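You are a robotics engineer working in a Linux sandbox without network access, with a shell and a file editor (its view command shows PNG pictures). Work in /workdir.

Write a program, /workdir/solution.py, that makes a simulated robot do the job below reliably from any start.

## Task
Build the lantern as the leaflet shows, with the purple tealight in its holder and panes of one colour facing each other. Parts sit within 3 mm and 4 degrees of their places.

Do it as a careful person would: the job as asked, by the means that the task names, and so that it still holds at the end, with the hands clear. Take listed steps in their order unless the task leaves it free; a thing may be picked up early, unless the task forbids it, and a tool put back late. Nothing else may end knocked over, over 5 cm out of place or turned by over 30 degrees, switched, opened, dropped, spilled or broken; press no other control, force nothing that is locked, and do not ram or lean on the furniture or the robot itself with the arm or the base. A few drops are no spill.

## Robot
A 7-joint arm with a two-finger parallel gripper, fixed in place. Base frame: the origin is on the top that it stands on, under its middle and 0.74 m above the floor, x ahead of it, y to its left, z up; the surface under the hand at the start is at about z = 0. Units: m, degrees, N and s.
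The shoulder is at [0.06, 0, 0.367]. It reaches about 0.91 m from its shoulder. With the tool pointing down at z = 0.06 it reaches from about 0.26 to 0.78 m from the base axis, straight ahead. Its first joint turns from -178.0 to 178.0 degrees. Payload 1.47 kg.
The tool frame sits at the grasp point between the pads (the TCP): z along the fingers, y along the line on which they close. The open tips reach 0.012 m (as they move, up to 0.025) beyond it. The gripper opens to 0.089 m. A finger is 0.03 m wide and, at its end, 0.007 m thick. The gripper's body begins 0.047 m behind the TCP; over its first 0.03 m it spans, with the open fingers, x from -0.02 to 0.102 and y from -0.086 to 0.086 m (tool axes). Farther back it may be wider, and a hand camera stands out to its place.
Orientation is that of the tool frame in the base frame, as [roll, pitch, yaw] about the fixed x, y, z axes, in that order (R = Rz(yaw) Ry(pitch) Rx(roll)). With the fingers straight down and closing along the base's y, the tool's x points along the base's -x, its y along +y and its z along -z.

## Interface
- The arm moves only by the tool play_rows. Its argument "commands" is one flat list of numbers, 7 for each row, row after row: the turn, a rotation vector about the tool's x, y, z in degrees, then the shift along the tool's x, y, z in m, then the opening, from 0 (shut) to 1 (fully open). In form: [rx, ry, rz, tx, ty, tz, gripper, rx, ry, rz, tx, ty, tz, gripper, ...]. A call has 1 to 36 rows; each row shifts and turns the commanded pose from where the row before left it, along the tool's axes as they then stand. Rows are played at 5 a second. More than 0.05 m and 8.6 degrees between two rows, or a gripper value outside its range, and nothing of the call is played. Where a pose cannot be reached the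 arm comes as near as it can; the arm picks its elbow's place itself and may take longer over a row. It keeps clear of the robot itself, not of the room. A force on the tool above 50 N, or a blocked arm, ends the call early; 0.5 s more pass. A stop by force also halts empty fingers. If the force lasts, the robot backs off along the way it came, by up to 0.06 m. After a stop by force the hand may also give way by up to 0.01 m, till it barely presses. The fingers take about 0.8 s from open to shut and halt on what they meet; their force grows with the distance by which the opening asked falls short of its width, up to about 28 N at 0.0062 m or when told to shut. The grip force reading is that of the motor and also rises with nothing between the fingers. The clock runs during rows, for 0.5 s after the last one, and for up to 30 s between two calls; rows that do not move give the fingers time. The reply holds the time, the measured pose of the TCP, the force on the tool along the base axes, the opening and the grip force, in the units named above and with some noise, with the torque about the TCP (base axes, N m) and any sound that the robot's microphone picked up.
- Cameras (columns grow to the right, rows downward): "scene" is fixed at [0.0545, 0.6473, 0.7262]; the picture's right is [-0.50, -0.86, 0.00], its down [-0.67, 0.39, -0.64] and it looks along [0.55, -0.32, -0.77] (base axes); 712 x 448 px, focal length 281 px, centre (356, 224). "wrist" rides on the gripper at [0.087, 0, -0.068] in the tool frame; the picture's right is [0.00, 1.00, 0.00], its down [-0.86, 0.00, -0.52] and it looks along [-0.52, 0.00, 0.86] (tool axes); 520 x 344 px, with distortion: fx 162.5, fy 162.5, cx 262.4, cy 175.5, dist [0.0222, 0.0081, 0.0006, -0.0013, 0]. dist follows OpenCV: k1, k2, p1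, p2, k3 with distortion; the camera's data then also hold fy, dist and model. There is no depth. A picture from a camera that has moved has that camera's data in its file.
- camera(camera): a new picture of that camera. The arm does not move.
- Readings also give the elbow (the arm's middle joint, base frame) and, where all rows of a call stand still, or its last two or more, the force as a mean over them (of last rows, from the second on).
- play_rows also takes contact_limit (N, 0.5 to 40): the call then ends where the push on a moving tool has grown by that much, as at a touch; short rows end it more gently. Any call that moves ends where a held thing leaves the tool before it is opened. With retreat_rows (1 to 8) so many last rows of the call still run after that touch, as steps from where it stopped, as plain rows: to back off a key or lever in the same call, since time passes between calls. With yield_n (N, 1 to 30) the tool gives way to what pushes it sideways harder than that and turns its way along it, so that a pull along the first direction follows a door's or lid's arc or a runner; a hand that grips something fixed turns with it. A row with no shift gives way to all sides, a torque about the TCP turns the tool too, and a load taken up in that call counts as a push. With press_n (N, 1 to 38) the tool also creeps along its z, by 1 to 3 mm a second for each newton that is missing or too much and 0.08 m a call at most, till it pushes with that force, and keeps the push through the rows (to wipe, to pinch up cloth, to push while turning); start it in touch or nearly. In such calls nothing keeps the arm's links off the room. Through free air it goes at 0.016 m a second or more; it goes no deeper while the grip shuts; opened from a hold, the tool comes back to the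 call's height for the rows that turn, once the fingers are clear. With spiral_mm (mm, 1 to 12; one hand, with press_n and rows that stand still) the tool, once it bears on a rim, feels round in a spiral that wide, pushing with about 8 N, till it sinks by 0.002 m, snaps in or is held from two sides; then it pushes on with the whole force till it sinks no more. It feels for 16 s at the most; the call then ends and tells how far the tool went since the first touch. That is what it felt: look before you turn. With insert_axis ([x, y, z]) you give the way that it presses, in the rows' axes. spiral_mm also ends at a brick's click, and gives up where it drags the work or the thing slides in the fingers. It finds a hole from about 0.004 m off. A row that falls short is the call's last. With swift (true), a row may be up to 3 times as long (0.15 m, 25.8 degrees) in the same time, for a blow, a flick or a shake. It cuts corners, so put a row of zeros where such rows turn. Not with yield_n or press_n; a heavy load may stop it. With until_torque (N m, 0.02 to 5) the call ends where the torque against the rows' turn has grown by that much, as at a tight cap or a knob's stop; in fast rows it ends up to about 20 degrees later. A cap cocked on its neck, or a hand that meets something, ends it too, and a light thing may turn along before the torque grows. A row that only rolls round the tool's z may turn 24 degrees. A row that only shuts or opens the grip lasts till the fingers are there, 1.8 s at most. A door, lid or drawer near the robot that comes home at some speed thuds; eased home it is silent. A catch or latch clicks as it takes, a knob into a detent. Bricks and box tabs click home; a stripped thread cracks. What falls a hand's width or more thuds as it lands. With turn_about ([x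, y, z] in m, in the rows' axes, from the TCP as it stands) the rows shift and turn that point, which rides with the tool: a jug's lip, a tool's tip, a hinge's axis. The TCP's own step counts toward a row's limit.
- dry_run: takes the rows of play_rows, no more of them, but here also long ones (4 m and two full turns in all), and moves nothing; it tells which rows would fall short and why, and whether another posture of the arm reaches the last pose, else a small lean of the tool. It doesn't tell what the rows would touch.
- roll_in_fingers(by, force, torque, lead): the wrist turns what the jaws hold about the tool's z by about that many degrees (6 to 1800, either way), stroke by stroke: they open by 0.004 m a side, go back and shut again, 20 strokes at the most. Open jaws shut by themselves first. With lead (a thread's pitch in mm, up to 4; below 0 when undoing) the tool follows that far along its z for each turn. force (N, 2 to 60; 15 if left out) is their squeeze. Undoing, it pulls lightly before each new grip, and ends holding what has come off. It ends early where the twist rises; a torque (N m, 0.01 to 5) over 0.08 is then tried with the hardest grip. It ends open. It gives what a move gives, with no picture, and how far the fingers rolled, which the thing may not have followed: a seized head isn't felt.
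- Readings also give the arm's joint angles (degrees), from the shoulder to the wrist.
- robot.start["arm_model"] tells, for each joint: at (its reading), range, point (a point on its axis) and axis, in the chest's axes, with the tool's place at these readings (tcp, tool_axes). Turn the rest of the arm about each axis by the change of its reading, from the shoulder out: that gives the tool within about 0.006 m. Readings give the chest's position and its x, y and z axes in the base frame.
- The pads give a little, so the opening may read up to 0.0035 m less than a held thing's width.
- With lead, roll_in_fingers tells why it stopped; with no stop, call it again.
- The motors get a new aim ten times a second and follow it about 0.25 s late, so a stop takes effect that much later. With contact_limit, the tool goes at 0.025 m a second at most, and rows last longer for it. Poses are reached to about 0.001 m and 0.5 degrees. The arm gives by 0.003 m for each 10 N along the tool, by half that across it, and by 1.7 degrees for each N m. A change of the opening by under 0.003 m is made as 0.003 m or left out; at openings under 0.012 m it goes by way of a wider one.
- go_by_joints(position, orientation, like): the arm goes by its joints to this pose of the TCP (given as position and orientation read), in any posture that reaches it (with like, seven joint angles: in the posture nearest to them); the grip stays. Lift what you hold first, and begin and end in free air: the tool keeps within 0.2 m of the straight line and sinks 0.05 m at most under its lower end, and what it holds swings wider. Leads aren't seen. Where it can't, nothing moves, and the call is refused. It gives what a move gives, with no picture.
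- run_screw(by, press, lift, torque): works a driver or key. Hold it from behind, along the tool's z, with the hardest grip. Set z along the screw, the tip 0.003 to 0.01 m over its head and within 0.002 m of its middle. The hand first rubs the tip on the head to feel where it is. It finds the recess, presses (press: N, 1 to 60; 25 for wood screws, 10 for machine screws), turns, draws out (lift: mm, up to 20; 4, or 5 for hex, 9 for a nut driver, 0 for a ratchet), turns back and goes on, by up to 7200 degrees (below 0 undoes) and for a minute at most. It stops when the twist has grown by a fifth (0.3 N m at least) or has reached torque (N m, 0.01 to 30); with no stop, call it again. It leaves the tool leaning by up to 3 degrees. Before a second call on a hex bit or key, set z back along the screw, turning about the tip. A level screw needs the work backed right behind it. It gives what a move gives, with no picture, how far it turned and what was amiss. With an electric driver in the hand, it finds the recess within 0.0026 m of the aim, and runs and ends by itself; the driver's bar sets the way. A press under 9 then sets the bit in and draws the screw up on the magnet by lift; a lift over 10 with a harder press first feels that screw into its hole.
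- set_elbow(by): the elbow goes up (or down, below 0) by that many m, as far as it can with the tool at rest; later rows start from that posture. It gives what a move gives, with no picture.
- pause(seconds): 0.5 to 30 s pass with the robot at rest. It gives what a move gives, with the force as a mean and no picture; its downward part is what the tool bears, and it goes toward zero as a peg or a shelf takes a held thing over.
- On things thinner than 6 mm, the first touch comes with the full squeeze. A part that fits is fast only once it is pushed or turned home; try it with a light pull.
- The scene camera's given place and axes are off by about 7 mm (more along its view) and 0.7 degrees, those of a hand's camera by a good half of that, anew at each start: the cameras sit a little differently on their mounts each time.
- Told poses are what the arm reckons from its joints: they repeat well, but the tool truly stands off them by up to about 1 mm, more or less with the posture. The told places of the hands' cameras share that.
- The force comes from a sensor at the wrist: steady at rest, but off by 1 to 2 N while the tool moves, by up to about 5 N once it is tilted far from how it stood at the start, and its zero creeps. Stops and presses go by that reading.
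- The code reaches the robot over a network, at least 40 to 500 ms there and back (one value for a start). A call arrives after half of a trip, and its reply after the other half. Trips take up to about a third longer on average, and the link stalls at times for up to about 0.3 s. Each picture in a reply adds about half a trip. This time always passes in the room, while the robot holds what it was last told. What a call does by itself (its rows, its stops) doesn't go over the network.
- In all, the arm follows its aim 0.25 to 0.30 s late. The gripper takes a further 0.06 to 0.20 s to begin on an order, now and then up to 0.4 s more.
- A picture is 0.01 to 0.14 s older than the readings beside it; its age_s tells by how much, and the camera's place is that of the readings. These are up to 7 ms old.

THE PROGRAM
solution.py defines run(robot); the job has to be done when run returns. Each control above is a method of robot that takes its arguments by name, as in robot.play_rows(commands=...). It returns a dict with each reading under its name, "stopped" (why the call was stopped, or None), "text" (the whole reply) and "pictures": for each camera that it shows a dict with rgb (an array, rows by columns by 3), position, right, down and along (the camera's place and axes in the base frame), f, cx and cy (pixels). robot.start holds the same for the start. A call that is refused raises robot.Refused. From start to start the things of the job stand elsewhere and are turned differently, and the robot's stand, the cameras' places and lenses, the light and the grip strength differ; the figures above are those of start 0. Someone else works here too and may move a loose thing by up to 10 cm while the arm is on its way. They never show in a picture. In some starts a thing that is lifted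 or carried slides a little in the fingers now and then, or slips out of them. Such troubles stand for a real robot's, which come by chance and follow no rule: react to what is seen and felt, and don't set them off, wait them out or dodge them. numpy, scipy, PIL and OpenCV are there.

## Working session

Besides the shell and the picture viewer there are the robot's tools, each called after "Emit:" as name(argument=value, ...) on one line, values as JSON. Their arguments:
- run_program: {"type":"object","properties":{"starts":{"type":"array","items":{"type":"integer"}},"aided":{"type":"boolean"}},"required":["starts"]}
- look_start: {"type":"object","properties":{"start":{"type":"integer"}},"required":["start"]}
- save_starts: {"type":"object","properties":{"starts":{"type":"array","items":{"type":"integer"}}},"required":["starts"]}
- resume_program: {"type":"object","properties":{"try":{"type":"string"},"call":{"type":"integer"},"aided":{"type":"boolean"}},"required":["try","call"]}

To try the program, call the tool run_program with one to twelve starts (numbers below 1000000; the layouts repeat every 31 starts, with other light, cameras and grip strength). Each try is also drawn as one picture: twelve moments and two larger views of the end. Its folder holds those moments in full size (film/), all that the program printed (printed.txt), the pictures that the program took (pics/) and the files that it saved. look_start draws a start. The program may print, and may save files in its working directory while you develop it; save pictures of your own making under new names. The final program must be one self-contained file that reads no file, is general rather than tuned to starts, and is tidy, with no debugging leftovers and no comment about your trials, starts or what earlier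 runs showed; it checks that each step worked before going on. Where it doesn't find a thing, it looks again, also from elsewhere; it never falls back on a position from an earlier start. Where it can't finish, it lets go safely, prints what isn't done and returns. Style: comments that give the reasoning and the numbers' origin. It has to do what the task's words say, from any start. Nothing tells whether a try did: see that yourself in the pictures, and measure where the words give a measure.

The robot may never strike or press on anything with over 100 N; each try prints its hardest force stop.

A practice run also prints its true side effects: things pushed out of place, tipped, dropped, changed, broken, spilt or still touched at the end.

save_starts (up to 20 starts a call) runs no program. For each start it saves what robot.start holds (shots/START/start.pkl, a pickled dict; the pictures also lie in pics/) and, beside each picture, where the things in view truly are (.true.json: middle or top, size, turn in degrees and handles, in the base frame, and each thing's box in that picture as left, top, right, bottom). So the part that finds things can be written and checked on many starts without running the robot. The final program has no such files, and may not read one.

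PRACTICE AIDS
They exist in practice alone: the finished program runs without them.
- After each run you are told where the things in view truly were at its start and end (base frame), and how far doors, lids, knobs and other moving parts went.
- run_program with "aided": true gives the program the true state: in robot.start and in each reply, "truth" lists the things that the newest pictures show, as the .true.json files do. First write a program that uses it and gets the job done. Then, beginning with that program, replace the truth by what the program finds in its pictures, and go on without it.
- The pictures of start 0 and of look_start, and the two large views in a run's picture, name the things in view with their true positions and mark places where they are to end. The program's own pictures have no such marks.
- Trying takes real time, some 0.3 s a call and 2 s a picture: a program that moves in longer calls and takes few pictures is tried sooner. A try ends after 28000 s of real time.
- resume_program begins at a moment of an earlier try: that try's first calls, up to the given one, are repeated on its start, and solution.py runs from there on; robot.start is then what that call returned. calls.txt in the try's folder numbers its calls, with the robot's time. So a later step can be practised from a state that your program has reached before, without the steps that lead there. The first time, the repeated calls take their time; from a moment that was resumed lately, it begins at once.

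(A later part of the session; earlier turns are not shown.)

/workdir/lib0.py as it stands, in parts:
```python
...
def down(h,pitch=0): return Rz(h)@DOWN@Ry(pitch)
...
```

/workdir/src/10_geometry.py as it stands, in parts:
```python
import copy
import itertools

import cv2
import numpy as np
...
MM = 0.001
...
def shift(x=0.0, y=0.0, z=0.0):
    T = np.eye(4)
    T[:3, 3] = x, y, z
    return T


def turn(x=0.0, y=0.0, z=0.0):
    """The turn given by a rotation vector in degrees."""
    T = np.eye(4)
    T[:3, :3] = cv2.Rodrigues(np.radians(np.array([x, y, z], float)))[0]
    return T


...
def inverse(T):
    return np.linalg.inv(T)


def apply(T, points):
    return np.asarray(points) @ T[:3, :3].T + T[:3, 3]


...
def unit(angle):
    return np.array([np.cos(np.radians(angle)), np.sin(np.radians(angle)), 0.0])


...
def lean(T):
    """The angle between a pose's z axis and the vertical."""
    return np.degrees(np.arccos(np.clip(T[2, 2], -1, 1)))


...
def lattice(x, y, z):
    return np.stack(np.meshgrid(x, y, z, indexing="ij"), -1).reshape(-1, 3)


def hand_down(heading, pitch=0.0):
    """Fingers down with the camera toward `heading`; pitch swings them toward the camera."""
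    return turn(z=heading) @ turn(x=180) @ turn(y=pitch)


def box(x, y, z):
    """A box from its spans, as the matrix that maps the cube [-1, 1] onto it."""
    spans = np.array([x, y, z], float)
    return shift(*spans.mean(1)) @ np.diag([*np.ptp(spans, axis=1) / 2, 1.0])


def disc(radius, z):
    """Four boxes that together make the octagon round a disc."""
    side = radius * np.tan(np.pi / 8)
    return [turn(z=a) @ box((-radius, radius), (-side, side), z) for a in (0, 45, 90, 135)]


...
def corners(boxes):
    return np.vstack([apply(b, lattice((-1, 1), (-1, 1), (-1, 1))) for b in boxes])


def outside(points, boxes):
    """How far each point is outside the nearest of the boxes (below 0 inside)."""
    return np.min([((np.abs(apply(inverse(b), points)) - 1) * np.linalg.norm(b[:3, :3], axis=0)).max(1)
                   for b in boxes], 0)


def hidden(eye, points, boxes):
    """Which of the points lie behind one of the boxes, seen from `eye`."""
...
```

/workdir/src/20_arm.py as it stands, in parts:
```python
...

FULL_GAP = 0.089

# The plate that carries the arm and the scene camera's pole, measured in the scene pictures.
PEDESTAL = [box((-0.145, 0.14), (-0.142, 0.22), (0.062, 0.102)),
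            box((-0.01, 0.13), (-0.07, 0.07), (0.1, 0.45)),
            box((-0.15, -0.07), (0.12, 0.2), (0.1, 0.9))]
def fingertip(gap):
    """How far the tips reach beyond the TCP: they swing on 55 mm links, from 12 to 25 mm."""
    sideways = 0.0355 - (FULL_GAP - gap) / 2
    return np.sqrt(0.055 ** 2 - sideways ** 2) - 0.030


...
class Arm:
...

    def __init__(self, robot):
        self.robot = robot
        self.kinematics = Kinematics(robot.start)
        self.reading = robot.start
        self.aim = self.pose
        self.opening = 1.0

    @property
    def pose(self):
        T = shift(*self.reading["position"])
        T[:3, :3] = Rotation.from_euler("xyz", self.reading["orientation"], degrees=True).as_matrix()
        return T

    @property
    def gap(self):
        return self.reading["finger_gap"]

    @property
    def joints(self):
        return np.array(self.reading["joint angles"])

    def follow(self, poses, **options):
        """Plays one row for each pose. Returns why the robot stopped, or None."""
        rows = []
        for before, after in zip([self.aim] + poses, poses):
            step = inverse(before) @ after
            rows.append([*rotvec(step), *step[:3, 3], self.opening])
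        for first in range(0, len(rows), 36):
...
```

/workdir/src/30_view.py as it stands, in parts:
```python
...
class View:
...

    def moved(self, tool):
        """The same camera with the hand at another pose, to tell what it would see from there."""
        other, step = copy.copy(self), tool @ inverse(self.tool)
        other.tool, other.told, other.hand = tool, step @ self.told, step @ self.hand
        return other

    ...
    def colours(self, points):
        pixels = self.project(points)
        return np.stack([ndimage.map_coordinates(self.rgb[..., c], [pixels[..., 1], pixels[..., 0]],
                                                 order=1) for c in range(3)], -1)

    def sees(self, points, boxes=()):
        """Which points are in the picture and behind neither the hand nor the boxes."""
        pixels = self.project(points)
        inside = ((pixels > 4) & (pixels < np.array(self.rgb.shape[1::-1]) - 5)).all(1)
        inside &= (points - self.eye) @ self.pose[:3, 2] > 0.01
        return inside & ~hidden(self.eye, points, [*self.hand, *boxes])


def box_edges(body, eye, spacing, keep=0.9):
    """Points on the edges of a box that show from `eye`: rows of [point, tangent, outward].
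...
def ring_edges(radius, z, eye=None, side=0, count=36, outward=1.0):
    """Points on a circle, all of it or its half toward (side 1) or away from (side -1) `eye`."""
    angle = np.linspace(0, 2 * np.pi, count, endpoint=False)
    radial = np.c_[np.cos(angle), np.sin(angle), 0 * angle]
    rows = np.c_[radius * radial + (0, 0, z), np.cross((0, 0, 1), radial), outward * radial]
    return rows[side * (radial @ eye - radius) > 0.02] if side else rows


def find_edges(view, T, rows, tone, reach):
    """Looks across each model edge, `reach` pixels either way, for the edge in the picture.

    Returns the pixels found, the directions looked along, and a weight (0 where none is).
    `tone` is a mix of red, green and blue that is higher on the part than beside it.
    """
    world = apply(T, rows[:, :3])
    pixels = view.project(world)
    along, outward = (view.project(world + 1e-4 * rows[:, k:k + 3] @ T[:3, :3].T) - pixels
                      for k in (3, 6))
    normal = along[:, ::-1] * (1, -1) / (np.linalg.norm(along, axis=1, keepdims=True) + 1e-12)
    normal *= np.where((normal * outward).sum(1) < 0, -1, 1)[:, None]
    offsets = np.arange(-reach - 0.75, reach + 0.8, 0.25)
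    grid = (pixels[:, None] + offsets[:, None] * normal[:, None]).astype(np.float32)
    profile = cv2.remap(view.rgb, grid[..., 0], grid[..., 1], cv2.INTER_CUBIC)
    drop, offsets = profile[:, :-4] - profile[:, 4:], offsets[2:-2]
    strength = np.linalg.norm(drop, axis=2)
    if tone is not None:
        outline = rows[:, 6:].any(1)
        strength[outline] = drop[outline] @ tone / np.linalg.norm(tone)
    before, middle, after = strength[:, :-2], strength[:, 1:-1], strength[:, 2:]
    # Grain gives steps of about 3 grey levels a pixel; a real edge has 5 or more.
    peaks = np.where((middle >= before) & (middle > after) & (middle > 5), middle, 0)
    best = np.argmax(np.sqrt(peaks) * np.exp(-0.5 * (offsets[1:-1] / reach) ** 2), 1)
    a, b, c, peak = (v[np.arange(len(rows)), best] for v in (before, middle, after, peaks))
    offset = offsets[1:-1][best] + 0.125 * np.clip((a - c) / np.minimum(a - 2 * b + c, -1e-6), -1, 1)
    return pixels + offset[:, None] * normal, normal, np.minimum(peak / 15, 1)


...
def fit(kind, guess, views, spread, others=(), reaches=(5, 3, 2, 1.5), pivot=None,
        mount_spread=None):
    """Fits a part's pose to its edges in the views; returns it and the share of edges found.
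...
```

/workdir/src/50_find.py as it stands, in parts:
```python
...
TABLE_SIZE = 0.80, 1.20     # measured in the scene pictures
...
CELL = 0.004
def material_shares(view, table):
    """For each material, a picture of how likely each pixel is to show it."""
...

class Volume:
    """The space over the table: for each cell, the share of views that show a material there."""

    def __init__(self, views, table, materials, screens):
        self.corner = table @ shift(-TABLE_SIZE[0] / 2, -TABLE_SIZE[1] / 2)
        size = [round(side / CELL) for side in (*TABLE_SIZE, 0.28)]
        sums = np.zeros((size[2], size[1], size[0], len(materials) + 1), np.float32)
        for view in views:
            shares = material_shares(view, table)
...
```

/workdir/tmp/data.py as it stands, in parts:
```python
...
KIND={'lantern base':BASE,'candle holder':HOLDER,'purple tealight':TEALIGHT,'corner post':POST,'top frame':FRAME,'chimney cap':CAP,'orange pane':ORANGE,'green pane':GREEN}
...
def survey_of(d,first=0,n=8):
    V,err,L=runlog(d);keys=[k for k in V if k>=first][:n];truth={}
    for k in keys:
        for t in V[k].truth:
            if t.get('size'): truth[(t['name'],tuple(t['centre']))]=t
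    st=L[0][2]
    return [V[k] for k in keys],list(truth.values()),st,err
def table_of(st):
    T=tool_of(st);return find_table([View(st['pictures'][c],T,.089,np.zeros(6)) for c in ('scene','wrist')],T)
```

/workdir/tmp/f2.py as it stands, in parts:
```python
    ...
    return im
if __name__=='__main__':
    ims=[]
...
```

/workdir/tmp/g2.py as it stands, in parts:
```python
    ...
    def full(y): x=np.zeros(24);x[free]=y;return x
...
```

```bash
cd /workdir && mkdir -p old && cp -r src old/src_ctx2 && cat > src/40_parts.py <<'E'
# --------------------------------------------------------------------------
# The kit. Sizes were measured in close-ups; each part's origin is the middle of its underside.
# --------------------------------------------------------------------------

DARK = (-1.0, -1.0, -1.0)
CORNER = 0.046          # the posts stand this far from the lantern's middle, both ways
QUARTERS = (0, 90, 180, 270)
ALL_ROUND = range(0, 360, 15)
SLIGHT = (0, 10, -10, 20, -20, 30, -30)
STEEP = (*SLIGHT, 40, 50, 60)       # the other way, the camera meets the table at 35 degrees

# The tool's pose in a part's frame, what the jaws close on, their gap going in, and a cost.
Grip = namedtuple("Grip", "pose width opening cost")


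def grips(places, width, pitches, spare=0.010, cost=0.0):
    """Grips with the jaws along y of each place, and the fingers' lowest corner level with it.

    The more the hand is pitched, the nearer that corner comes to the place, so that the pads
    cover the part as far down as they do with an upright hand.
    """
    found = []
    for place, pitch in itertools.product(places, pitches):
        corner = np.copysign(FINGER_WIDTH / 2, pitch)
        aside = corner * max(0.0, 1 - abs(pitch) / 45) ** 2
        pose = place @ shift(x=-aside) @ hand_down(0, pitch) @ shift(corner, 0, -fingertip(width))
        found.append(Grip(pose, width, min(FULL_GAP, width + 2 * spare), cost + abs(pitch) / 10))
    return found


def turned(angles, pose=np.eye(4)):
    return [turn(z=angle) @ pose for angle in angles]


def outline_edges(body, eye, spacing):
    rows = box_edges(body, eye, spacing)
    return rows[rows[:, 6:].any(1)]


class Kind:
    """What is known of one sort of thing.

    boxes     its outline, for finding it and for keeping clear of it
    material  its colour; `tone` is a mix of red, green and blue that is higher on it than round it
    tilts     the angles about its x at which it may lie; `yaws` and `levels` give the rest
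    spread    how far a pose found by colour may be off, along and about its own axes
    alike     the turns about its z that leave it the same; `flip` does so end over end
    footing   the piece of rack that holds it while it stands
    entry     how far it goes into its seat from the first touch
    """
    count, tone, footing, flip, alike = 1, None, None, None, (0,)
    tilts, yaws, levels = (0,), (0,), (0, 0.01, 0.022)
    spread = (0.006, 0.006, 0.006, 10, 10, 6)

    @property
    def middle(self):
        return self.height / 2

    def tilted(self, x=0.0, y=0.0):
        """A turn about its middle."""
        return shift(z=self.middle) @ turn(x, y) @ shift(z=-self.middle)

    def resting(self, tilt, yaw=0.0):
        """Its pose with its middle over the origin and its lowest corner at z = 0."""
        T = turn(z=yaw) @ self.tilted(tilt)
        return shift(z=-corners(T @ np.array(self.boxes))[:, 2].min()) @ T


class Leaflet(Kind):
    """A card that faces its own -y and leans back on a stand."""
    name, height, material, tone = "leaflet", 0.265, "paper", (1.0, 0, 0)
    boxes = [shift(y=-0.07) @ turn(x=-28) @ box((-0.21, 0.21), (0, 0.006), (0, 0.3))]
    footing = box((-0.21, 0.21), (-0.06, 0.125), (0, 0.012))
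    yaws, levels, spread = range(-130, -49, 4), (0,), (0.02, 0.02, 0.0005, 0.1, 0.1, 6)

    def edges(self, eye):
        return outline_edges(self.boxes[0], eye, 0.015)


class Board(Kind):
    name, count, height, material, tone = "board", 2, 0.009, "pine", (1.0, 0, -1.0)
    boxes = [box((-0.11, 0.11), (-0.13, 0.13), (0, 0.009))]
    yaws, levels, spread = range(0, 180, 5), (0,), (0.02, 0.02, 0.0002, 0.05, 0.05, 5)

    def edges(self, eye):
        return outline_edges(self.boxes[0], eye, 0.012)


class Base(Kind):
    name, height, material, tone = "base", 0.026, "slate", DARK
    boxes = [box((-0.063, 0.063), (-0.063, 0.063), (0.004, 0.026))]     # it stands on 4 mm feet
    yaws, levels, spread = range(0, 90, 6), (0.004,), (0.01, 0.01, 0.0002, 0.05, 0.05, 5)

    def edges(self, eye):
        return box_edges(self.boxes[0], eye, 0.006)


class Lantern(Base):
    """The room that the whole lantern takes, to aim the camera at."""
    name, height = "lantern", 0.14
    boxes = [box((-0.063, 0.063), (-0.063, 0.063), (0, 0.14))]


class Disc(Kind):
    """A round part. Upside down, it is stood on its rim first, and turned on from there."""
    alike, tilts, yaws = ALL_ROUND, (0, 90), range(0, 180, 20)

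    def __init__(self, diameter, tips):
        self.boxes = disc(diameter / 2, (0, self.height))
        upside_down = shift(z=self.height - 0.003) @ turn(x=180)
        self.grips = (grips(turned(ALL_ROUND, shift(z=tips)), diameter, STEEP)
                      + grips(turned(ALL_ROUND, upside_down), diameter, STEEP))


class Holder(Disc):
    name, height, entry, material, tone = "holder", 0.014, 0.004, "brass", (0.35, 0.35, -1.0)

    def edges(self, eye):
        rim = ring_edges(0.023, self.height, count=48)
        far_rim = rim[rim[:, 6:] @ eye < 0.023]
        return np.vstack([far_rim, ring_edges(0.023, 0, eye, 1, count=48),
                          ring_edges(0.0195, 0.006, eye, -1, outward=0)])


class Tealight(Disc):
    name, height, entry, material, tone = "tealight", 0.015, 0.008, "purple", (0.3, -1.0, 0.7)

    def edges(self, eye):
        return ring_edges(0.0185, self.height)


class Post(Kind):
    """Its grooves face its own -x and -y."""
    name, count, height, entry, material, tone = "post", 4, 0.13, 0.016, "walnut", DARK
    boxes = [box((-0.008, 0.008), (-0.008, 0.008), (0, 0.13))]
    footing = box((-0.016, 0.016), (-0.016, 0.016), (-0.01, 0.015))
    flip = shift(z=0.13) @ turn(*180 * unit(45))
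    tilts, yaws = (0, 30, 60, 90), range(0, 360, 8)
    lying = turned((0, 180), shift(z=-0.006))
    grips = (grips(turned(QUARTERS, shift(z=0.1)), 0.016, SLIGHT)
             + grips([side @ way for side, way in itertools.product(
                 turned(QUARTERS, shift(z=0.105) @ turn(y=90)), lying)], 0.016, STEEP, cost=2))

    def edges(self, eye):
        return outline_edges(self.boxes[0], eye, 0.003)


class Pane(Kind):
    """Taken by its faces, or by its long edges where it has fallen flat."""
    count, height, entry, alike = 2, 0.105, 0.114, (0, 180)
    boxes = [box((-0.042, 0.042), (-0.0015, 0.0015), (0, 0.105))]
    footing = box((-0.047, 0.047), (-0.009, 0.009), (-0.01, 0.018))
    flip = shift(z=0.105) @ turn(y=180)
    tilts, yaws = (0, 30, 60, 90), range(0, 360, 8)
    lying = turned((90, 270), shift(z=-0.0015))
    grips = (grips(turned(alike, shift(z=0.08)), 0.003, SLIGHT)
             + grips([face @ way for face, way in itertools.product(
                 turned(alike, shift(z=0.088) @ turn(x=90)), lying)], 0.084, (*SLIGHT, 40), cost=9))

    def __init__(self, colour, tone):
        self.name, self.material, self.tone = colour + " pane", colour, tone

    def edges(self, eye):
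        return outline_edges(self.boxes[0], eye, 0.004)


class Frame(Kind):
    """Wider than the jaws, so it is taken by a wall, with one finger in its round hole."""
    name, height, entry, material, tone = "top frame", 0.011, 0.009, "walnut", DARK
    slab = box((-0.062, 0.062), (-0.062, 0.062), (0, 0.011))
    boxes = turned(QUARTERS, box((-0.062, 0.062), (0.028, 0.062), (0, 0.011)))
    alike, yaws, levels = QUARTERS, range(0, 90, 6), (0, 0.012, 0.024, 0.135)
    grips = grips([wall @ way for wall, way in itertools.product(
        turned(QUARTERS, shift(0, 0.043, 0.001)), turned((0, 180)))], 0.038, SLIGHT, spare=0.005)

    def edges(self, eye):
        return np.vstack([box_edges(self.slab, eye, 0.006), ring_edges(0.028, 0.011, outward=0)])


class Cap(Kind):
    name, height, entry, material = "cap", 0.045, 0.007, "copper"
    boxes = disc(0.038, (0, 0.024)) + disc(0.009, (0.024, 0.045))
    alike, levels = ALL_ROUND, (0, 0.01, 0.022, 0.137)
    grips = grips(turned(ALL_ROUND, shift(z=0.029)), 0.02, STEEP)

    def edges(self, eye):
        return np.vstack([ring_edges(0.038, 0.008), ring_edges(0.009, 0.045, count=16)])


LEAFLET, BOARD, BASE, LANTERN = Leaflet(), Board(), Base(), Lantern()
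# The fingertips stay 1 mm above the rim of the recess that each disc goes into.
HOLDER, TEALIGHT = Holder(0.046, tips=0.005), Tealight(0.038, tips=0.008)
POST, FRAME, CAP = Post(), Frame(), Cap()
ORANGE, GREEN = Pane("orange", (0.4, 0.0, -1.0)), Pane("green", (-1.0, 0.2, 0.0))


class Part:
    """One thing, where it was last seen."""

    def __init__(self, kind, pose):
        self.kind, self.pose = kind, pose

    @property
    def boxes(self):
        return list(self.pose @ np.array(self.kind.boxes))

    @property
    def footing(self):
        standing = self.kind.footing is not None and lean(self.pose) < 6
        return [self.pose @ self.kind.footing] if standing else []

    @property
    def middle(self):
        return apply(self.pose, (0, 0, self.kind.middle))


def opaque(parts):
    """The boxes that hide what is behind them; panes are seen through."""
    return [b for part in parts if not isinstance(part.kind, (Pane, Board)) for b in part.boxes]


def face_grooves(pose, views, others):
    """Turns a post's pose by quarters so that its -x and -y are the faces with the dark stripe.

    Also returns how clear that is: the stripe's depth on the less clear pair of faces.
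    """
    along = np.linspace(0.03, 0.115, 12)
    stripes = np.zeros((4, 2))
    for view, (face, angle) in itertools.product(views, enumerate(QUARTERS)):
        T = pose @ turn(z=angle)
        eye = apply(inverse(T), view.eye)
        square_on = eye[0] / np.hypot(*eye[:2])
        middle, left, right = (apply(T, lattice(0.008, y, along)) for y in (0, -0.005, 0.005))
        seen = view.sees(middle, others)
        if square_on > 0.4 and seen.any():
            middle, left, right = (view.colours(p[seen]).sum(1) for p in (middle, left, right))
            darker = np.median(1 - middle / np.minimum(left, right).clip(1))
            stripes[face] += np.array([darker, 1]) * seen.sum() * square_on ** 2
    # One of two opposite faces has a groove; it reads 30 to 60 % darker, a plain face 0 %.
    grooved = (stripes[:, 0] - 0.12 * stripes[:, 1]) / (stripes[:, 1] + 2)
    score = [grooved[(k + 2) % 4] + grooved[(k + 3) % 4] - grooved[k] - grooved[(k + 1) % 4]
             for k in range(4)]
    return pose @ turn(z=90 * np.argmax(score)), np.abs(grooved[:2] - grooved[2:]).min()


E
python - <<'E'
s=open('src/10_geometry.py').read()
s=s.replace("import itertools\n","import itertools\nfrom collections import namedtuple\n")
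open('src/10_geometry.py','w').write(s)
s=open('src/20_arm.py').read()
s=s.replace("FULL_GAP = 0.089\n","FULL_GAP, FINGER_WIDTH = 0.089, 0.03\n")
open('src/20_arm.py','w').write(s)
s=open('src/50_find.py').read()
s=s[:s.index("class Volume")]+'''def template(kind):
    """Points in a part, weighted up, and points in a shell round it, weighted down."""
    ends = corners(kind.boxes)
    margin = 0.012 if np.ptp(ends[:, 0]) > 0.2 else 0.006
    low, high = ends.min(0) - 2 * margin, ends.max(0) + 2 * margin
    points = np.random.default_rng(0).uniform(low, high, (5000, 3))
    gap = outside(points, kind.boxes)
    inner, outer = points[gap < -MM][:60], points[(gap > margin) & (gap < 2 * margin)][:80]
    weights = np.r_[np.full(len(inner), 1 / len(inner)), np.full(len(outer), -1 / len(outer))]
    return np.vstack([inner, outer]), weights


class Volume:
    """The space over the table: for each cell, the share of views that show a material there."""

    def __init__(self, views, table, materials, screens):
        self.views, self.screens = views, screens
        self.corner = table @ shift(-TABLE_SIZE[0] / 2, -TABLE_SIZE[1] / 2)
        size = [round(side / CELL) for side in (*TABLE_SIZE, 0.28)]
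        sums = np.zeros((*size[::-1], len(materials) + 1), np.float32)
        for view in views:
            shares, shown = material_shares(view, table), view.unhidden(screens)
            picture = np.dstack([shares[material] for material in materials] + [shown])
            picture = cv2.undistort(picture, view.pinhole, view.distortion) * shown[..., None]
            for level, layer in enumerate(sums):
                plane = inverse(view.pose) @ self.corner @ shift(z=level * CELL)
                M = view.pinhole @ plane[:3, [0, 1, 3]] * (CELL, CELL, 1)
                layer += cv2.warpPerspective(picture, M, size[:2],
                                             flags=cv2.INTER_LINEAR | cv2.WARP_INVERSE_MAP)
        # The extra view in the divisor makes a cell count for less where few views see it.
        self.shares = {m: sums[..., i] / (sums[..., -1] + 1) for i, m in enumerate(materials)}

    def candidates(self, kind, tilt):
        """Parts at this tilt with much of their colour inside and little round them, best first."""
        points, weights = template(kind)
        rows, columns = self.shares[kind.material].shape[1:]
        pad = 70        # cells; more than the leaflet's half diagonal
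        padded = np.pad(self.shares[kind.material], pad, mode="edge")
        stances = [shift(z=level) @ kind.resting(tilt, yaw)
                   for yaw, level in itertools.product(kind.yaws, kind.levels)]
        scores = np.zeros((len(stances), rows, columns), np.float32)
        for stance, score in zip(stances, scores):
            cells = np.round(apply(stance, points) / CELL).astype(int) + pad
            for weight, (x, y, z) in zip(weights, cells):
                cv2.scaleAdd(padded[z, y:y + rows, x:x + columns], weight, score, score)
        best = scores.max(0)
        peaks = np.argwhere((best == ndimage.maximum_filter(best, 7)) & (best > 0.05))
        for y, x in sorted(map(tuple, peaks), key=lambda peak: -best[peak]):
            stance = stances[scores[:, y, x].argmax()]
            yield best[y, x], Part(kind, self.corner @ shift(x * CELL, y * CELL) @ stance)

    def sharpen(self, part, screens):
        """Fits a candidate to its edges and returns the share found.

        Colour tells least about the height, so a few heights are tried.
        """
        kind, fits = part.kind, []
        reaches = (20, 12, 8, 5, 3) if kind is LEAFLET else (5, 3, 2, 1.5)
        for z in (0, -0.011, 0.011) if len(kind.levels) > 1 else (0,):
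            guess = Part(kind, shift(z=z) @ part.pose)
            if corners(guess.boxes)[:, 2].min() > -0.006:
                hiding = screens + (guess.footing if kind is not LEAFLET else [])
                fits.append(fit(kind, guess.pose, self.views, kind.spread, hiding, reaches))
        part.pose, share = max(fits, key=lambda found: found[1])
        return share

    def find(self, kind, count, known):
        """Parts of a kind that don't run into the known ones or each other, the surest first."""
        points, weights = template(kind)

        def free(part, others):
            taken = [b for other in others if other.kind is not BOARD for b in other.boxes]
            core = apply(part.pose, points[weights > 0])
            return not taken or np.mean(outside(core, taken) < 0.003) < 0.35

        rated, found = [], []
        for tilt in kind.tilts:
            rough = (pair for pair in self.candidates(kind, tilt) if free(pair[1], known))
            for score, part in itertools.islice(rough, count + 3):
                rated.append((score * self.sharpen(part, self.screens + opaque(known)), part))
        for rating, part in sorted(rated, key=lambda pair: -pair[0]):
            if free(part, known + found + ([] if kind is not BOARD else [])):
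                part.rating = rating
                found.append(part)
        return found


'''
open('src/50_find.py','w').write(s)
s=open('src/30_view.py').read()
s=s.replace('''    def moved(self''','''    @property
    def pinhole(self):
        return np.vstack([np.c_[np.diag(self.focal), self.centre], (0, 0, 1)])

    def unhidden(self, boxes):
        """A picture without distortion that is 0 on the hand and on the boxes, and else 1."""
        rows, columns = self.rgb.shape[:2]
        pixels = lattice(np.arange(0.5, columns, 2), np.arange(0.5, rows, 2), 1.0)
        far = apply(self.pose, 2 * pixels @ inverse(self.pinhole).T)
        shown = ~hidden(self.eye, far, [*self.hand, *boxes]).reshape(-1, (rows + 1) // 2).T
        return cv2.resize(shown.astype(np.float32), (columns, rows))

    def moved(self''')
s=s.replace("drop[outline] @ tone /","drop[outline] @ np.array(tone) /")
open('src/30_view.py','w').write(s)
s=open('src/40_parts.py').read()
s=s.replace('''        T = turn(z=yaw) @ self.tilted(tilt)
''','''        T = turn(z=yaw) @ self.tilted(tilt)
''')
open('src/40_parts.py','w').write(s)
E
cat > tmp/d1.py <<'E'
from data import *
import time
def test(d,first=0):
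    vs,tr,st,err=survey_of(d,first);tb=table_of(st);t0=time.time()
    vol=Volume(vs,tb,['paper','slate','pine'],PEDESTAL)
    def show(k,known):
        n=k.count;ps=vol.find(k,n,known);o=''
        for i,p in enumerate(ps[:n+1]):
            ds=[np.linalg.norm(p.middle-t['centre'])*1e3 for t in tr if KIND.get(t['name']) is k] or [np.linalg.norm((p.middle-t['centre'])[:2])*1e3 for t in tr if k.name in t['name']] or [-1]
            o+=(' |' if i==n else '')+' %.2f/%.0f'%(p.rating,min(ds))+('L%d'%lean(p.pose) if lean(p.pose)>12 else '')
        print(k.name[:4]+o,end='; ');return ps[:n]
    print(d[5:],end=' ')
    known=show(BASE,[])
    known[0].pose,_=fit(BASE,known[0].pose,vs,BASE.spread,PEDESTAL,(6,4,3,2,1.5,1.5),None,[.003,.003,.007]+[.4]*3)
    known+=show(LEAFLET,known)
    known+=show(BOARD,known)
    vol=Volume(vs,tb,['brass','purple','walnut','copper','orange','green'],[*PEDESTAL,*known[1].boxes])
    for k in (HOLDER,TEALIGHT,CAP,FRAME,POST,ORANGE,GREEN): known+=show(k,known)
    print(round(time.time()-t0,1))
if __name__=='__main__':
    for d in sorted(glob.glob(sys.argv[1]))[int(sys.argv[2])::2]: test(d)
E
mv src/70_job.py old/70_job_draft.py
export OMP_NUM_THREADS=1; python tmp/d1.py 'runs/017*' 0 > tmp/o1.txt 2>&1 & python tmp/d1.py 'runs/017*' 1 > tmp/o2.txt 2>&1; wait; cat tmp/o1.txt tmp/o2.txt
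```

```text
017_start12 base 0.25/1 | 0.01/101; leaf 0.18/24 | 0.04/9; boar 0.23/1 0.10/29 | 0.05/98; hold 0.38/1 | 0.03/508L85; teal 0.38/0L21 | 0.16/24L96; cap 0.19/1 | 0.03/109; top  0.20/0 | 0.05/73; post 0.34/1 0.26/1 0.25/1 0.21/1 | 0.10/501L60; oran 0.21/1 0.20/2 | 0.07/23L28; gree 0.28/1 0.26/2 | 0.10/18L31; 23.3
017_start32 base 0.15/4 | 0.01/634; leaf 0.20/23 | 0.03/74; boar 0.21/2 0.03/26 | 0.03/24; hold 0.39/3 | 0.04/579L84; teal 0.63/3; cap 0.19/2 | 0.03/660L16; top  0.20/0 | 0.04/77; post 0.35/1 0.26/2 0.25/3 0.20/2 | 0.14/554L85; oran 0.17/1 0.14/1 | 0.05/30L33; gree 0.23/2 0.22/1 | 0.11/22; 23.7
017_start36 base 0.20/4 | 0.03/293; leaf 0.12/25 | 0.03/496; boar 0.10/28 0.07/29 | 0.03/46; hold 0.26/2 | 0.03/522L81; teal 0.53/2; cap 0.16/3 | 0.06/39; top  0.24/1 | 0.06/84; post 0.25/1 0.23/1 0.22/1 0.18/1 | 0.15/428L58; oran 0.17/1 0.16/2 | 0.09/26L49; gree 0.28/1 0.23/8 | 0.16/22L27; 21.6
017_start38 base 0.14/3 | 0.01/681; leaf 0.16/24 | 0.03/66; boar 0.11/29 0.07/62 | 0.05/28; hold 0.26/1 | 0.02/532L85; teal 0.63/2 | 0.23/19L83; cap 0.13/2 | 0.03/56; top  0.18/1 | 0.03/85; post 0.26/2 0.22/2 0.21/2 0.19/2 | 0.10/473L59; oran 0.19/1 0.14/1 | 0.05/29; gree 0.23/2 0.17/1 | 0.13/1003L53; 23.4
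017_start31 base 0.12/5 | 0.01/760; leaf 0.18/23 | 0.05/15; boar 0.17/1 0.03/46 | 0.02/67; hold 0.43/2L15 | 0.02/673L83; teal 0.62/1 | 0.00/674L92; cap 0.18/1; top  0.20/2; post 0.33/0 0.27/1 0.25/0 0.22/1 | 0.12/506L64; oran 0.20/2 0.19/1 | 0.07/22L28; gree 0.26/1 0.25/2 | 0.09/29; 22.9
017_start33 base 0.17/5 | 0.00/664; leaf 0.17/25 | 0.04/13; boar 0.19/1 0.07/21 | 0.03/25; hold 0.50/1 | 0.02/428L99; teal 0.45/2L21 | 0.17/18L76; cap 0.18/5 | 0.03/271; top  0.21/1 | 0.04/84; post 0.26/1 0.23/2 0.22/2 0.21/1 | 0.11/493L59; oran 0.22/2 0.17/2 | 0.06/33L57; gree 0.23/2 0.19/1 | 0.11/26; 22.6
017_start37 base 0.20/3 | 0.02/84; leaf 0.14/25; boar 0.21/2 0.21/2 | 0.03/38; hold 0.19/1L16 | 0.02/552L86; teal 0.61/1 | 0.23/15L72; cap 0.20/1 | 0.05/594; top  0.18/1 | 0.05/83; post 0.28/1 0.24/1 0.23/1 0.21/1 | 0.18/480L61; oran 0.17/2 0.17/2 | 0.06/23L28; gree 0.20/2 0.20/2 | 0.10/45; 24.0
017_start42 base 0.21/1 | 0.02/796; leaf 0.18/25 | 0.05/71; boar 0.22/2 0.02/43 | 0.02/52; hold 0.55/1 | 0.02/592L85; teal 0.63/1 | 0.22/14L86; cap 0.17/2 | 0.04/61; top  0.21/1 | 0.05/77; post 0.27/2 0.25/2 0.23/139L61 0.20/2 | 0.18/495L60; oran 0.24/3 0.22/3 | 0.08/22L60; gree 0.30/2 0.26/2 | 0.13/965L57; 22.6
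```

```bash
cd /workdir && ls -la . src tmp old runs | head -150 && wc -l src/*.py
```

```text
.:
total 80
drwxr-xr-x  9 agent agent  4096 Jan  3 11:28 .
drwxr-xr-x 22 root  root   4096 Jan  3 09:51 ..
-rw-r--r--  1 agent agent  2557 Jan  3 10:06 lib0.py
drwxr-xr-x  3 agent agent  4096 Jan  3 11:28 old
drwxr-xr-x  2 agent agent  4096 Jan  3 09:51 pics
drwxr-xr-x 45 agent agent  4096 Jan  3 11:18 runs
drwxr-xr-x 18 agent agent  4096 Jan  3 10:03 shots
-rw-r--r--  1 agent agent 37935 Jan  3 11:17 solution.py
drwxr-xr-x  2 agent agent  4096 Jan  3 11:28 src
drwxr-xr-x  3 agent agent  4096 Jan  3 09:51 start0
drwxr-xr-x  2 agent agent  4096 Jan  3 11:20 tmp

old:
total 24
drwxr-xr-x 3 agent agent  4096 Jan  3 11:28 .
drwxr-xr-x 9 agent agent  4096 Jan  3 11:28 ..
-rw-r--r-- 1 agent agent 11262 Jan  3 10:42 70_job_draft.py
drwxr-xr-x 2 agent agent  4096 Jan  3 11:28 src_ctx2

runs:
total 180
drwxr-xr-x 45 agent agent 4096 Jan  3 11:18 .
drwxr-xr-x  9 agent agent 4096 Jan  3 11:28 ..
drwxr-xr-x  3 agent agent 4096 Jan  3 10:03 002_start1
drwxr-xr-x  4 agent agent 4096 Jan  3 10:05 003_start1
drwxr-xr-x  4 agent agent 4096 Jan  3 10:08 004_start1
drwxr-xr-x  4 agent agent 4096 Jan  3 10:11 005_start1
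drwxr-xr-x  4 agent agent 4096 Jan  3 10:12 006_start1
drwxr-xr-x  4 agent agent 4096 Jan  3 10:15 007_start1
drwxr-xr-x  4 agent agent 4096 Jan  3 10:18 008_start0
drwxr-xr-x  4 agent agent 4096 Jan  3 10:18 008_start12
drwxr-xr-x  4 agent agent 4096 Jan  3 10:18 008_start2
drwxr-xr-x  4 agent agent 4096 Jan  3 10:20 009_start10
drwxr-xr-x  4 agent agent 4096 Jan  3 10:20 009_start15
drwxr-xr-x  4 agent agent 4096 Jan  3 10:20 009_start4
drwxr-xr-x  4 agent agent 4096 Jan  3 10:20 009_start5
drwxr-xr-x  4 agent agent 4096 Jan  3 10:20 009_start9
drwxr-xr-x  4 agent agent 4096 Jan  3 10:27 010_start0
drwxr-xr-x  4 agent agent 4096 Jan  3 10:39 011_start15
drwxr-xr-x  4 agent agent 4096 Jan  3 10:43 012_start0
drwxr-xr-x  4 agent agent 4096 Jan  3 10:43 012_start1
drwxr-xr-x  4 agent agent 4096 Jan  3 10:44 012_start2
drwxr-xr-x  4 agent agent 4096 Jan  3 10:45 012_start3
drwxr-xr-x  4 agent agent 4096 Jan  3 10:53 012_start4
drwxr-xr-x  4 agent agent 4096 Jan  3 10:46 012_start5
drwxr-xr-x  4 agent agent 4096 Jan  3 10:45 012_start6
drwxr-xr-x  4 agent agent 4096 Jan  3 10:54 012_start7
drwxr-xr-x  4 agent agent 4096 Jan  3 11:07 013_start6
drwxr-xr-x  4 agent agent 4096 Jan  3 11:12 014_start31
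drwxr-xr-x  4 agent agent 4096 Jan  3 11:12 014_start32
drwxr-xr-x  4 agent agent 4096 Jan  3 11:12 014_start33
drwxr-xr-x  4 agent agent 4096 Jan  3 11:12 014_start34
drwxr-xr-x  4 agent agent 4096 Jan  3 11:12 014_start35
drwxr-xr-x  4 agent agent 4096 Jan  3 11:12 014_start36
drwxr-xr-x  4 agent agent 4096 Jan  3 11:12 014_start37
drwxr-xr-x  4 agent agent 4096 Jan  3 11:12 014_start38
drwxr-xr-x  4 agent agent 4096 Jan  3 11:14 015_start37
drwxr-xr-x  4 agent agent 4096 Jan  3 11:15 016_start8
drwxr-xr-x  4 agent agent 4096 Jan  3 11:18 017_start12
drwxr-xr-x  4 agent agent 4096 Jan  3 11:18 017_start31
drwxr-xr-x  4 agent agent 4096 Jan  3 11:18 017_start32
drwxr-xr-x  4 agent agent 4096 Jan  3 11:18 017_start33
drwxr-xr-x  4 agent agent 4096 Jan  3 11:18 017_start36
drwxr-xr-x  4 agent agent 4096 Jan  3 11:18 017_start37
drwxr-xr-x  4 agent agent 4096 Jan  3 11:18 017_start38
drwxr-xr-x  4 agent agent 4096 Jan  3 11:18 017_start42

src:
total 76
drwxr-xr-x 2 agent agent  4096 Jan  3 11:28 .
drwxr-xr-x 9 agent agent  4096 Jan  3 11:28 ..
-rw-r--r-- 1 agent agent  4550 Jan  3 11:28 10_geometry.py
-rw-r--r-- 1 agent agent  8277 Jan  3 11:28 20_arm.py
-rw-r--r-- 1 agent agent  8953 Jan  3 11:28 30_view.py
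-rw-r--r-- 1 agent agent 10420 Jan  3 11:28 40_parts.py
-rw-r--r-- 1 agent agent  8357 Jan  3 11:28 50_find.py
-rw-r--r-- 1 agent agent  8479 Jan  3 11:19 60_cell.py

tmp:
total 48348
drwxr-xr-x 2 agent agent     4096 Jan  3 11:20 .
drwxr-xr-x 9 agent agent     4096 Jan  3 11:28 ..
-rw-r--r-- 1 agent agent   235536 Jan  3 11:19 a.png
-rw-r--r-- 1 agent agent     1773 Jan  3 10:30 aid.py
-rw-r--r-- 1 agent agent  3635397 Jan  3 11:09 b.png
-rw-r--r-- 1 agent agent  3103162 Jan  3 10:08 c.png
-rw-r--r-- 1 agent agent     2332 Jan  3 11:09 c1.py
-rw-r--r-- 1 agent agent     3275 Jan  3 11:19 c2.py
-rw-r--r-- 1 agent agent     2165 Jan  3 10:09 cal1.py
-rw-r--r-- 1 agent agent  2719335 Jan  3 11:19 col.pkl
-rw-r--r-- 1 agent agent     3861 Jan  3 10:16 col.py
-rw-r--r-- 1 agent agent     8101 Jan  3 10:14 core.py
-rw-r--r-- 1 agent agent     1189 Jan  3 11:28 d1.py
-rw-r--r-- 1 agent agent     3767 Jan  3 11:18 data.py
-rw-r--r-- 1 agent agent     1565 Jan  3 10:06 ex1.py
-rw-r--r-- 1 agent agent     1505 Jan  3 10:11 ex2.py
-rw-r--r-- 1 agent agent     1051 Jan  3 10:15 ex3.py
-rw-r--r-- 1 agent agent      946 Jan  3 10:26 ex4.py
-rw-r--r-- 1 agent agent      803 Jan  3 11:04 ex5.py
-rw-r--r-- 1 agent agent     1052 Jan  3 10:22 f1.py
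-rw-r--r-- 1 agent agent     1673 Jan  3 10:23 f2.py
-rw-r--r-- 1 agent agent      990 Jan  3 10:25 f3.py
-rw-r--r-- 1 agent agent      907 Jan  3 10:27 f4.py
-rw-r--r-- 1 agent agent      639 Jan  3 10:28 f5.py
-rw-r--r-- 1 agent agent      931 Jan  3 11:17 fake.py
-rw-r--r-- 1 agent agent      702 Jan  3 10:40 g1.py
-rw-r--r-- 1 agent agent     2381 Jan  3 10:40 g2.py
-rw-r--r-- 1 agent agent      874 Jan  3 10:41 g3.py
-rw-r--r-- 1 agent agent      660 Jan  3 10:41 g4.py
-rw-r--r-- 1 agent agent     1052 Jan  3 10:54 g5.py
-rw-r--r-- 1 agent agent      628 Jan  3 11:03 g6.py
-rw-r--r-- 1 agent agent      821 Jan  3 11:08 g7.py
-rw-r--r-- 1 agent agent      737 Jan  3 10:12 h1.py
-rw-r--r-- 1 agent agent      968 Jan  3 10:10 k1.py
-rw-r--r-- 1 agent agent      696 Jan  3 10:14 k2.py
-rw-r--r-- 1 agent agent  3891039 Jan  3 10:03 m0.png
-rw-r--r-- 1 agent agent  3991980 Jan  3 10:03 m1.png
-rw-r--r-- 1 agent agent      224 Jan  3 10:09 m4.npy
-rw-r--r-- 1 agent agent     1221 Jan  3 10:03 mont.py
-rw-r--r-- 1 agent agent     1212 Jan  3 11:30 o1.txt
-rw-r--r-- 1 agent agent     1209 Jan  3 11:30 o2.txt
-rw-r--r-- 1 agent agent      449 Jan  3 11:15 p_room.py
-rw-r--r-- 1 agent agent      151 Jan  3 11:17 p_survey.py
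-rw-r--r-- 1 agent agent      506 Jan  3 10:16 rec.py
-rw-r--r-- 1 agent agent      168 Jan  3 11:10 s1.py
-rw-r--r-- 1 agent agent      160 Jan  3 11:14 s2.py
-rw-r--r-- 1 agent agent     2102 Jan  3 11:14 s3.py
-rw-r--r-- 1 agent agent      298 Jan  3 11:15 s4.py
-rw-r--r-- 1 agent agent      448 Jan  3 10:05 show.py
-rw-r--r-- 1 agent agent 27439832 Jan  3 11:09 surv.pkl
-rw-r--r-- 1 agent agent      432 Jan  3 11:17 t1.py
-rw-r--r-- 1 agent agent      790 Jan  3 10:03 tr.py
-rw-r--r-- 1 agent agent     2340 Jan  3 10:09 vis0.py
-rw-r--r-- 1 agent agent  2137896 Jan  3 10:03 w0.png
-rw-r--r-- 1 agent agent  2148993 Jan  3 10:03 w1.png
  143 src/10_geometry.py
  182 src/20_arm.py
  185 src/30_view.py
  245 src/40_parts.py
  159 src/50_find.py
  163 src/60_cell.py
 1077 total
```

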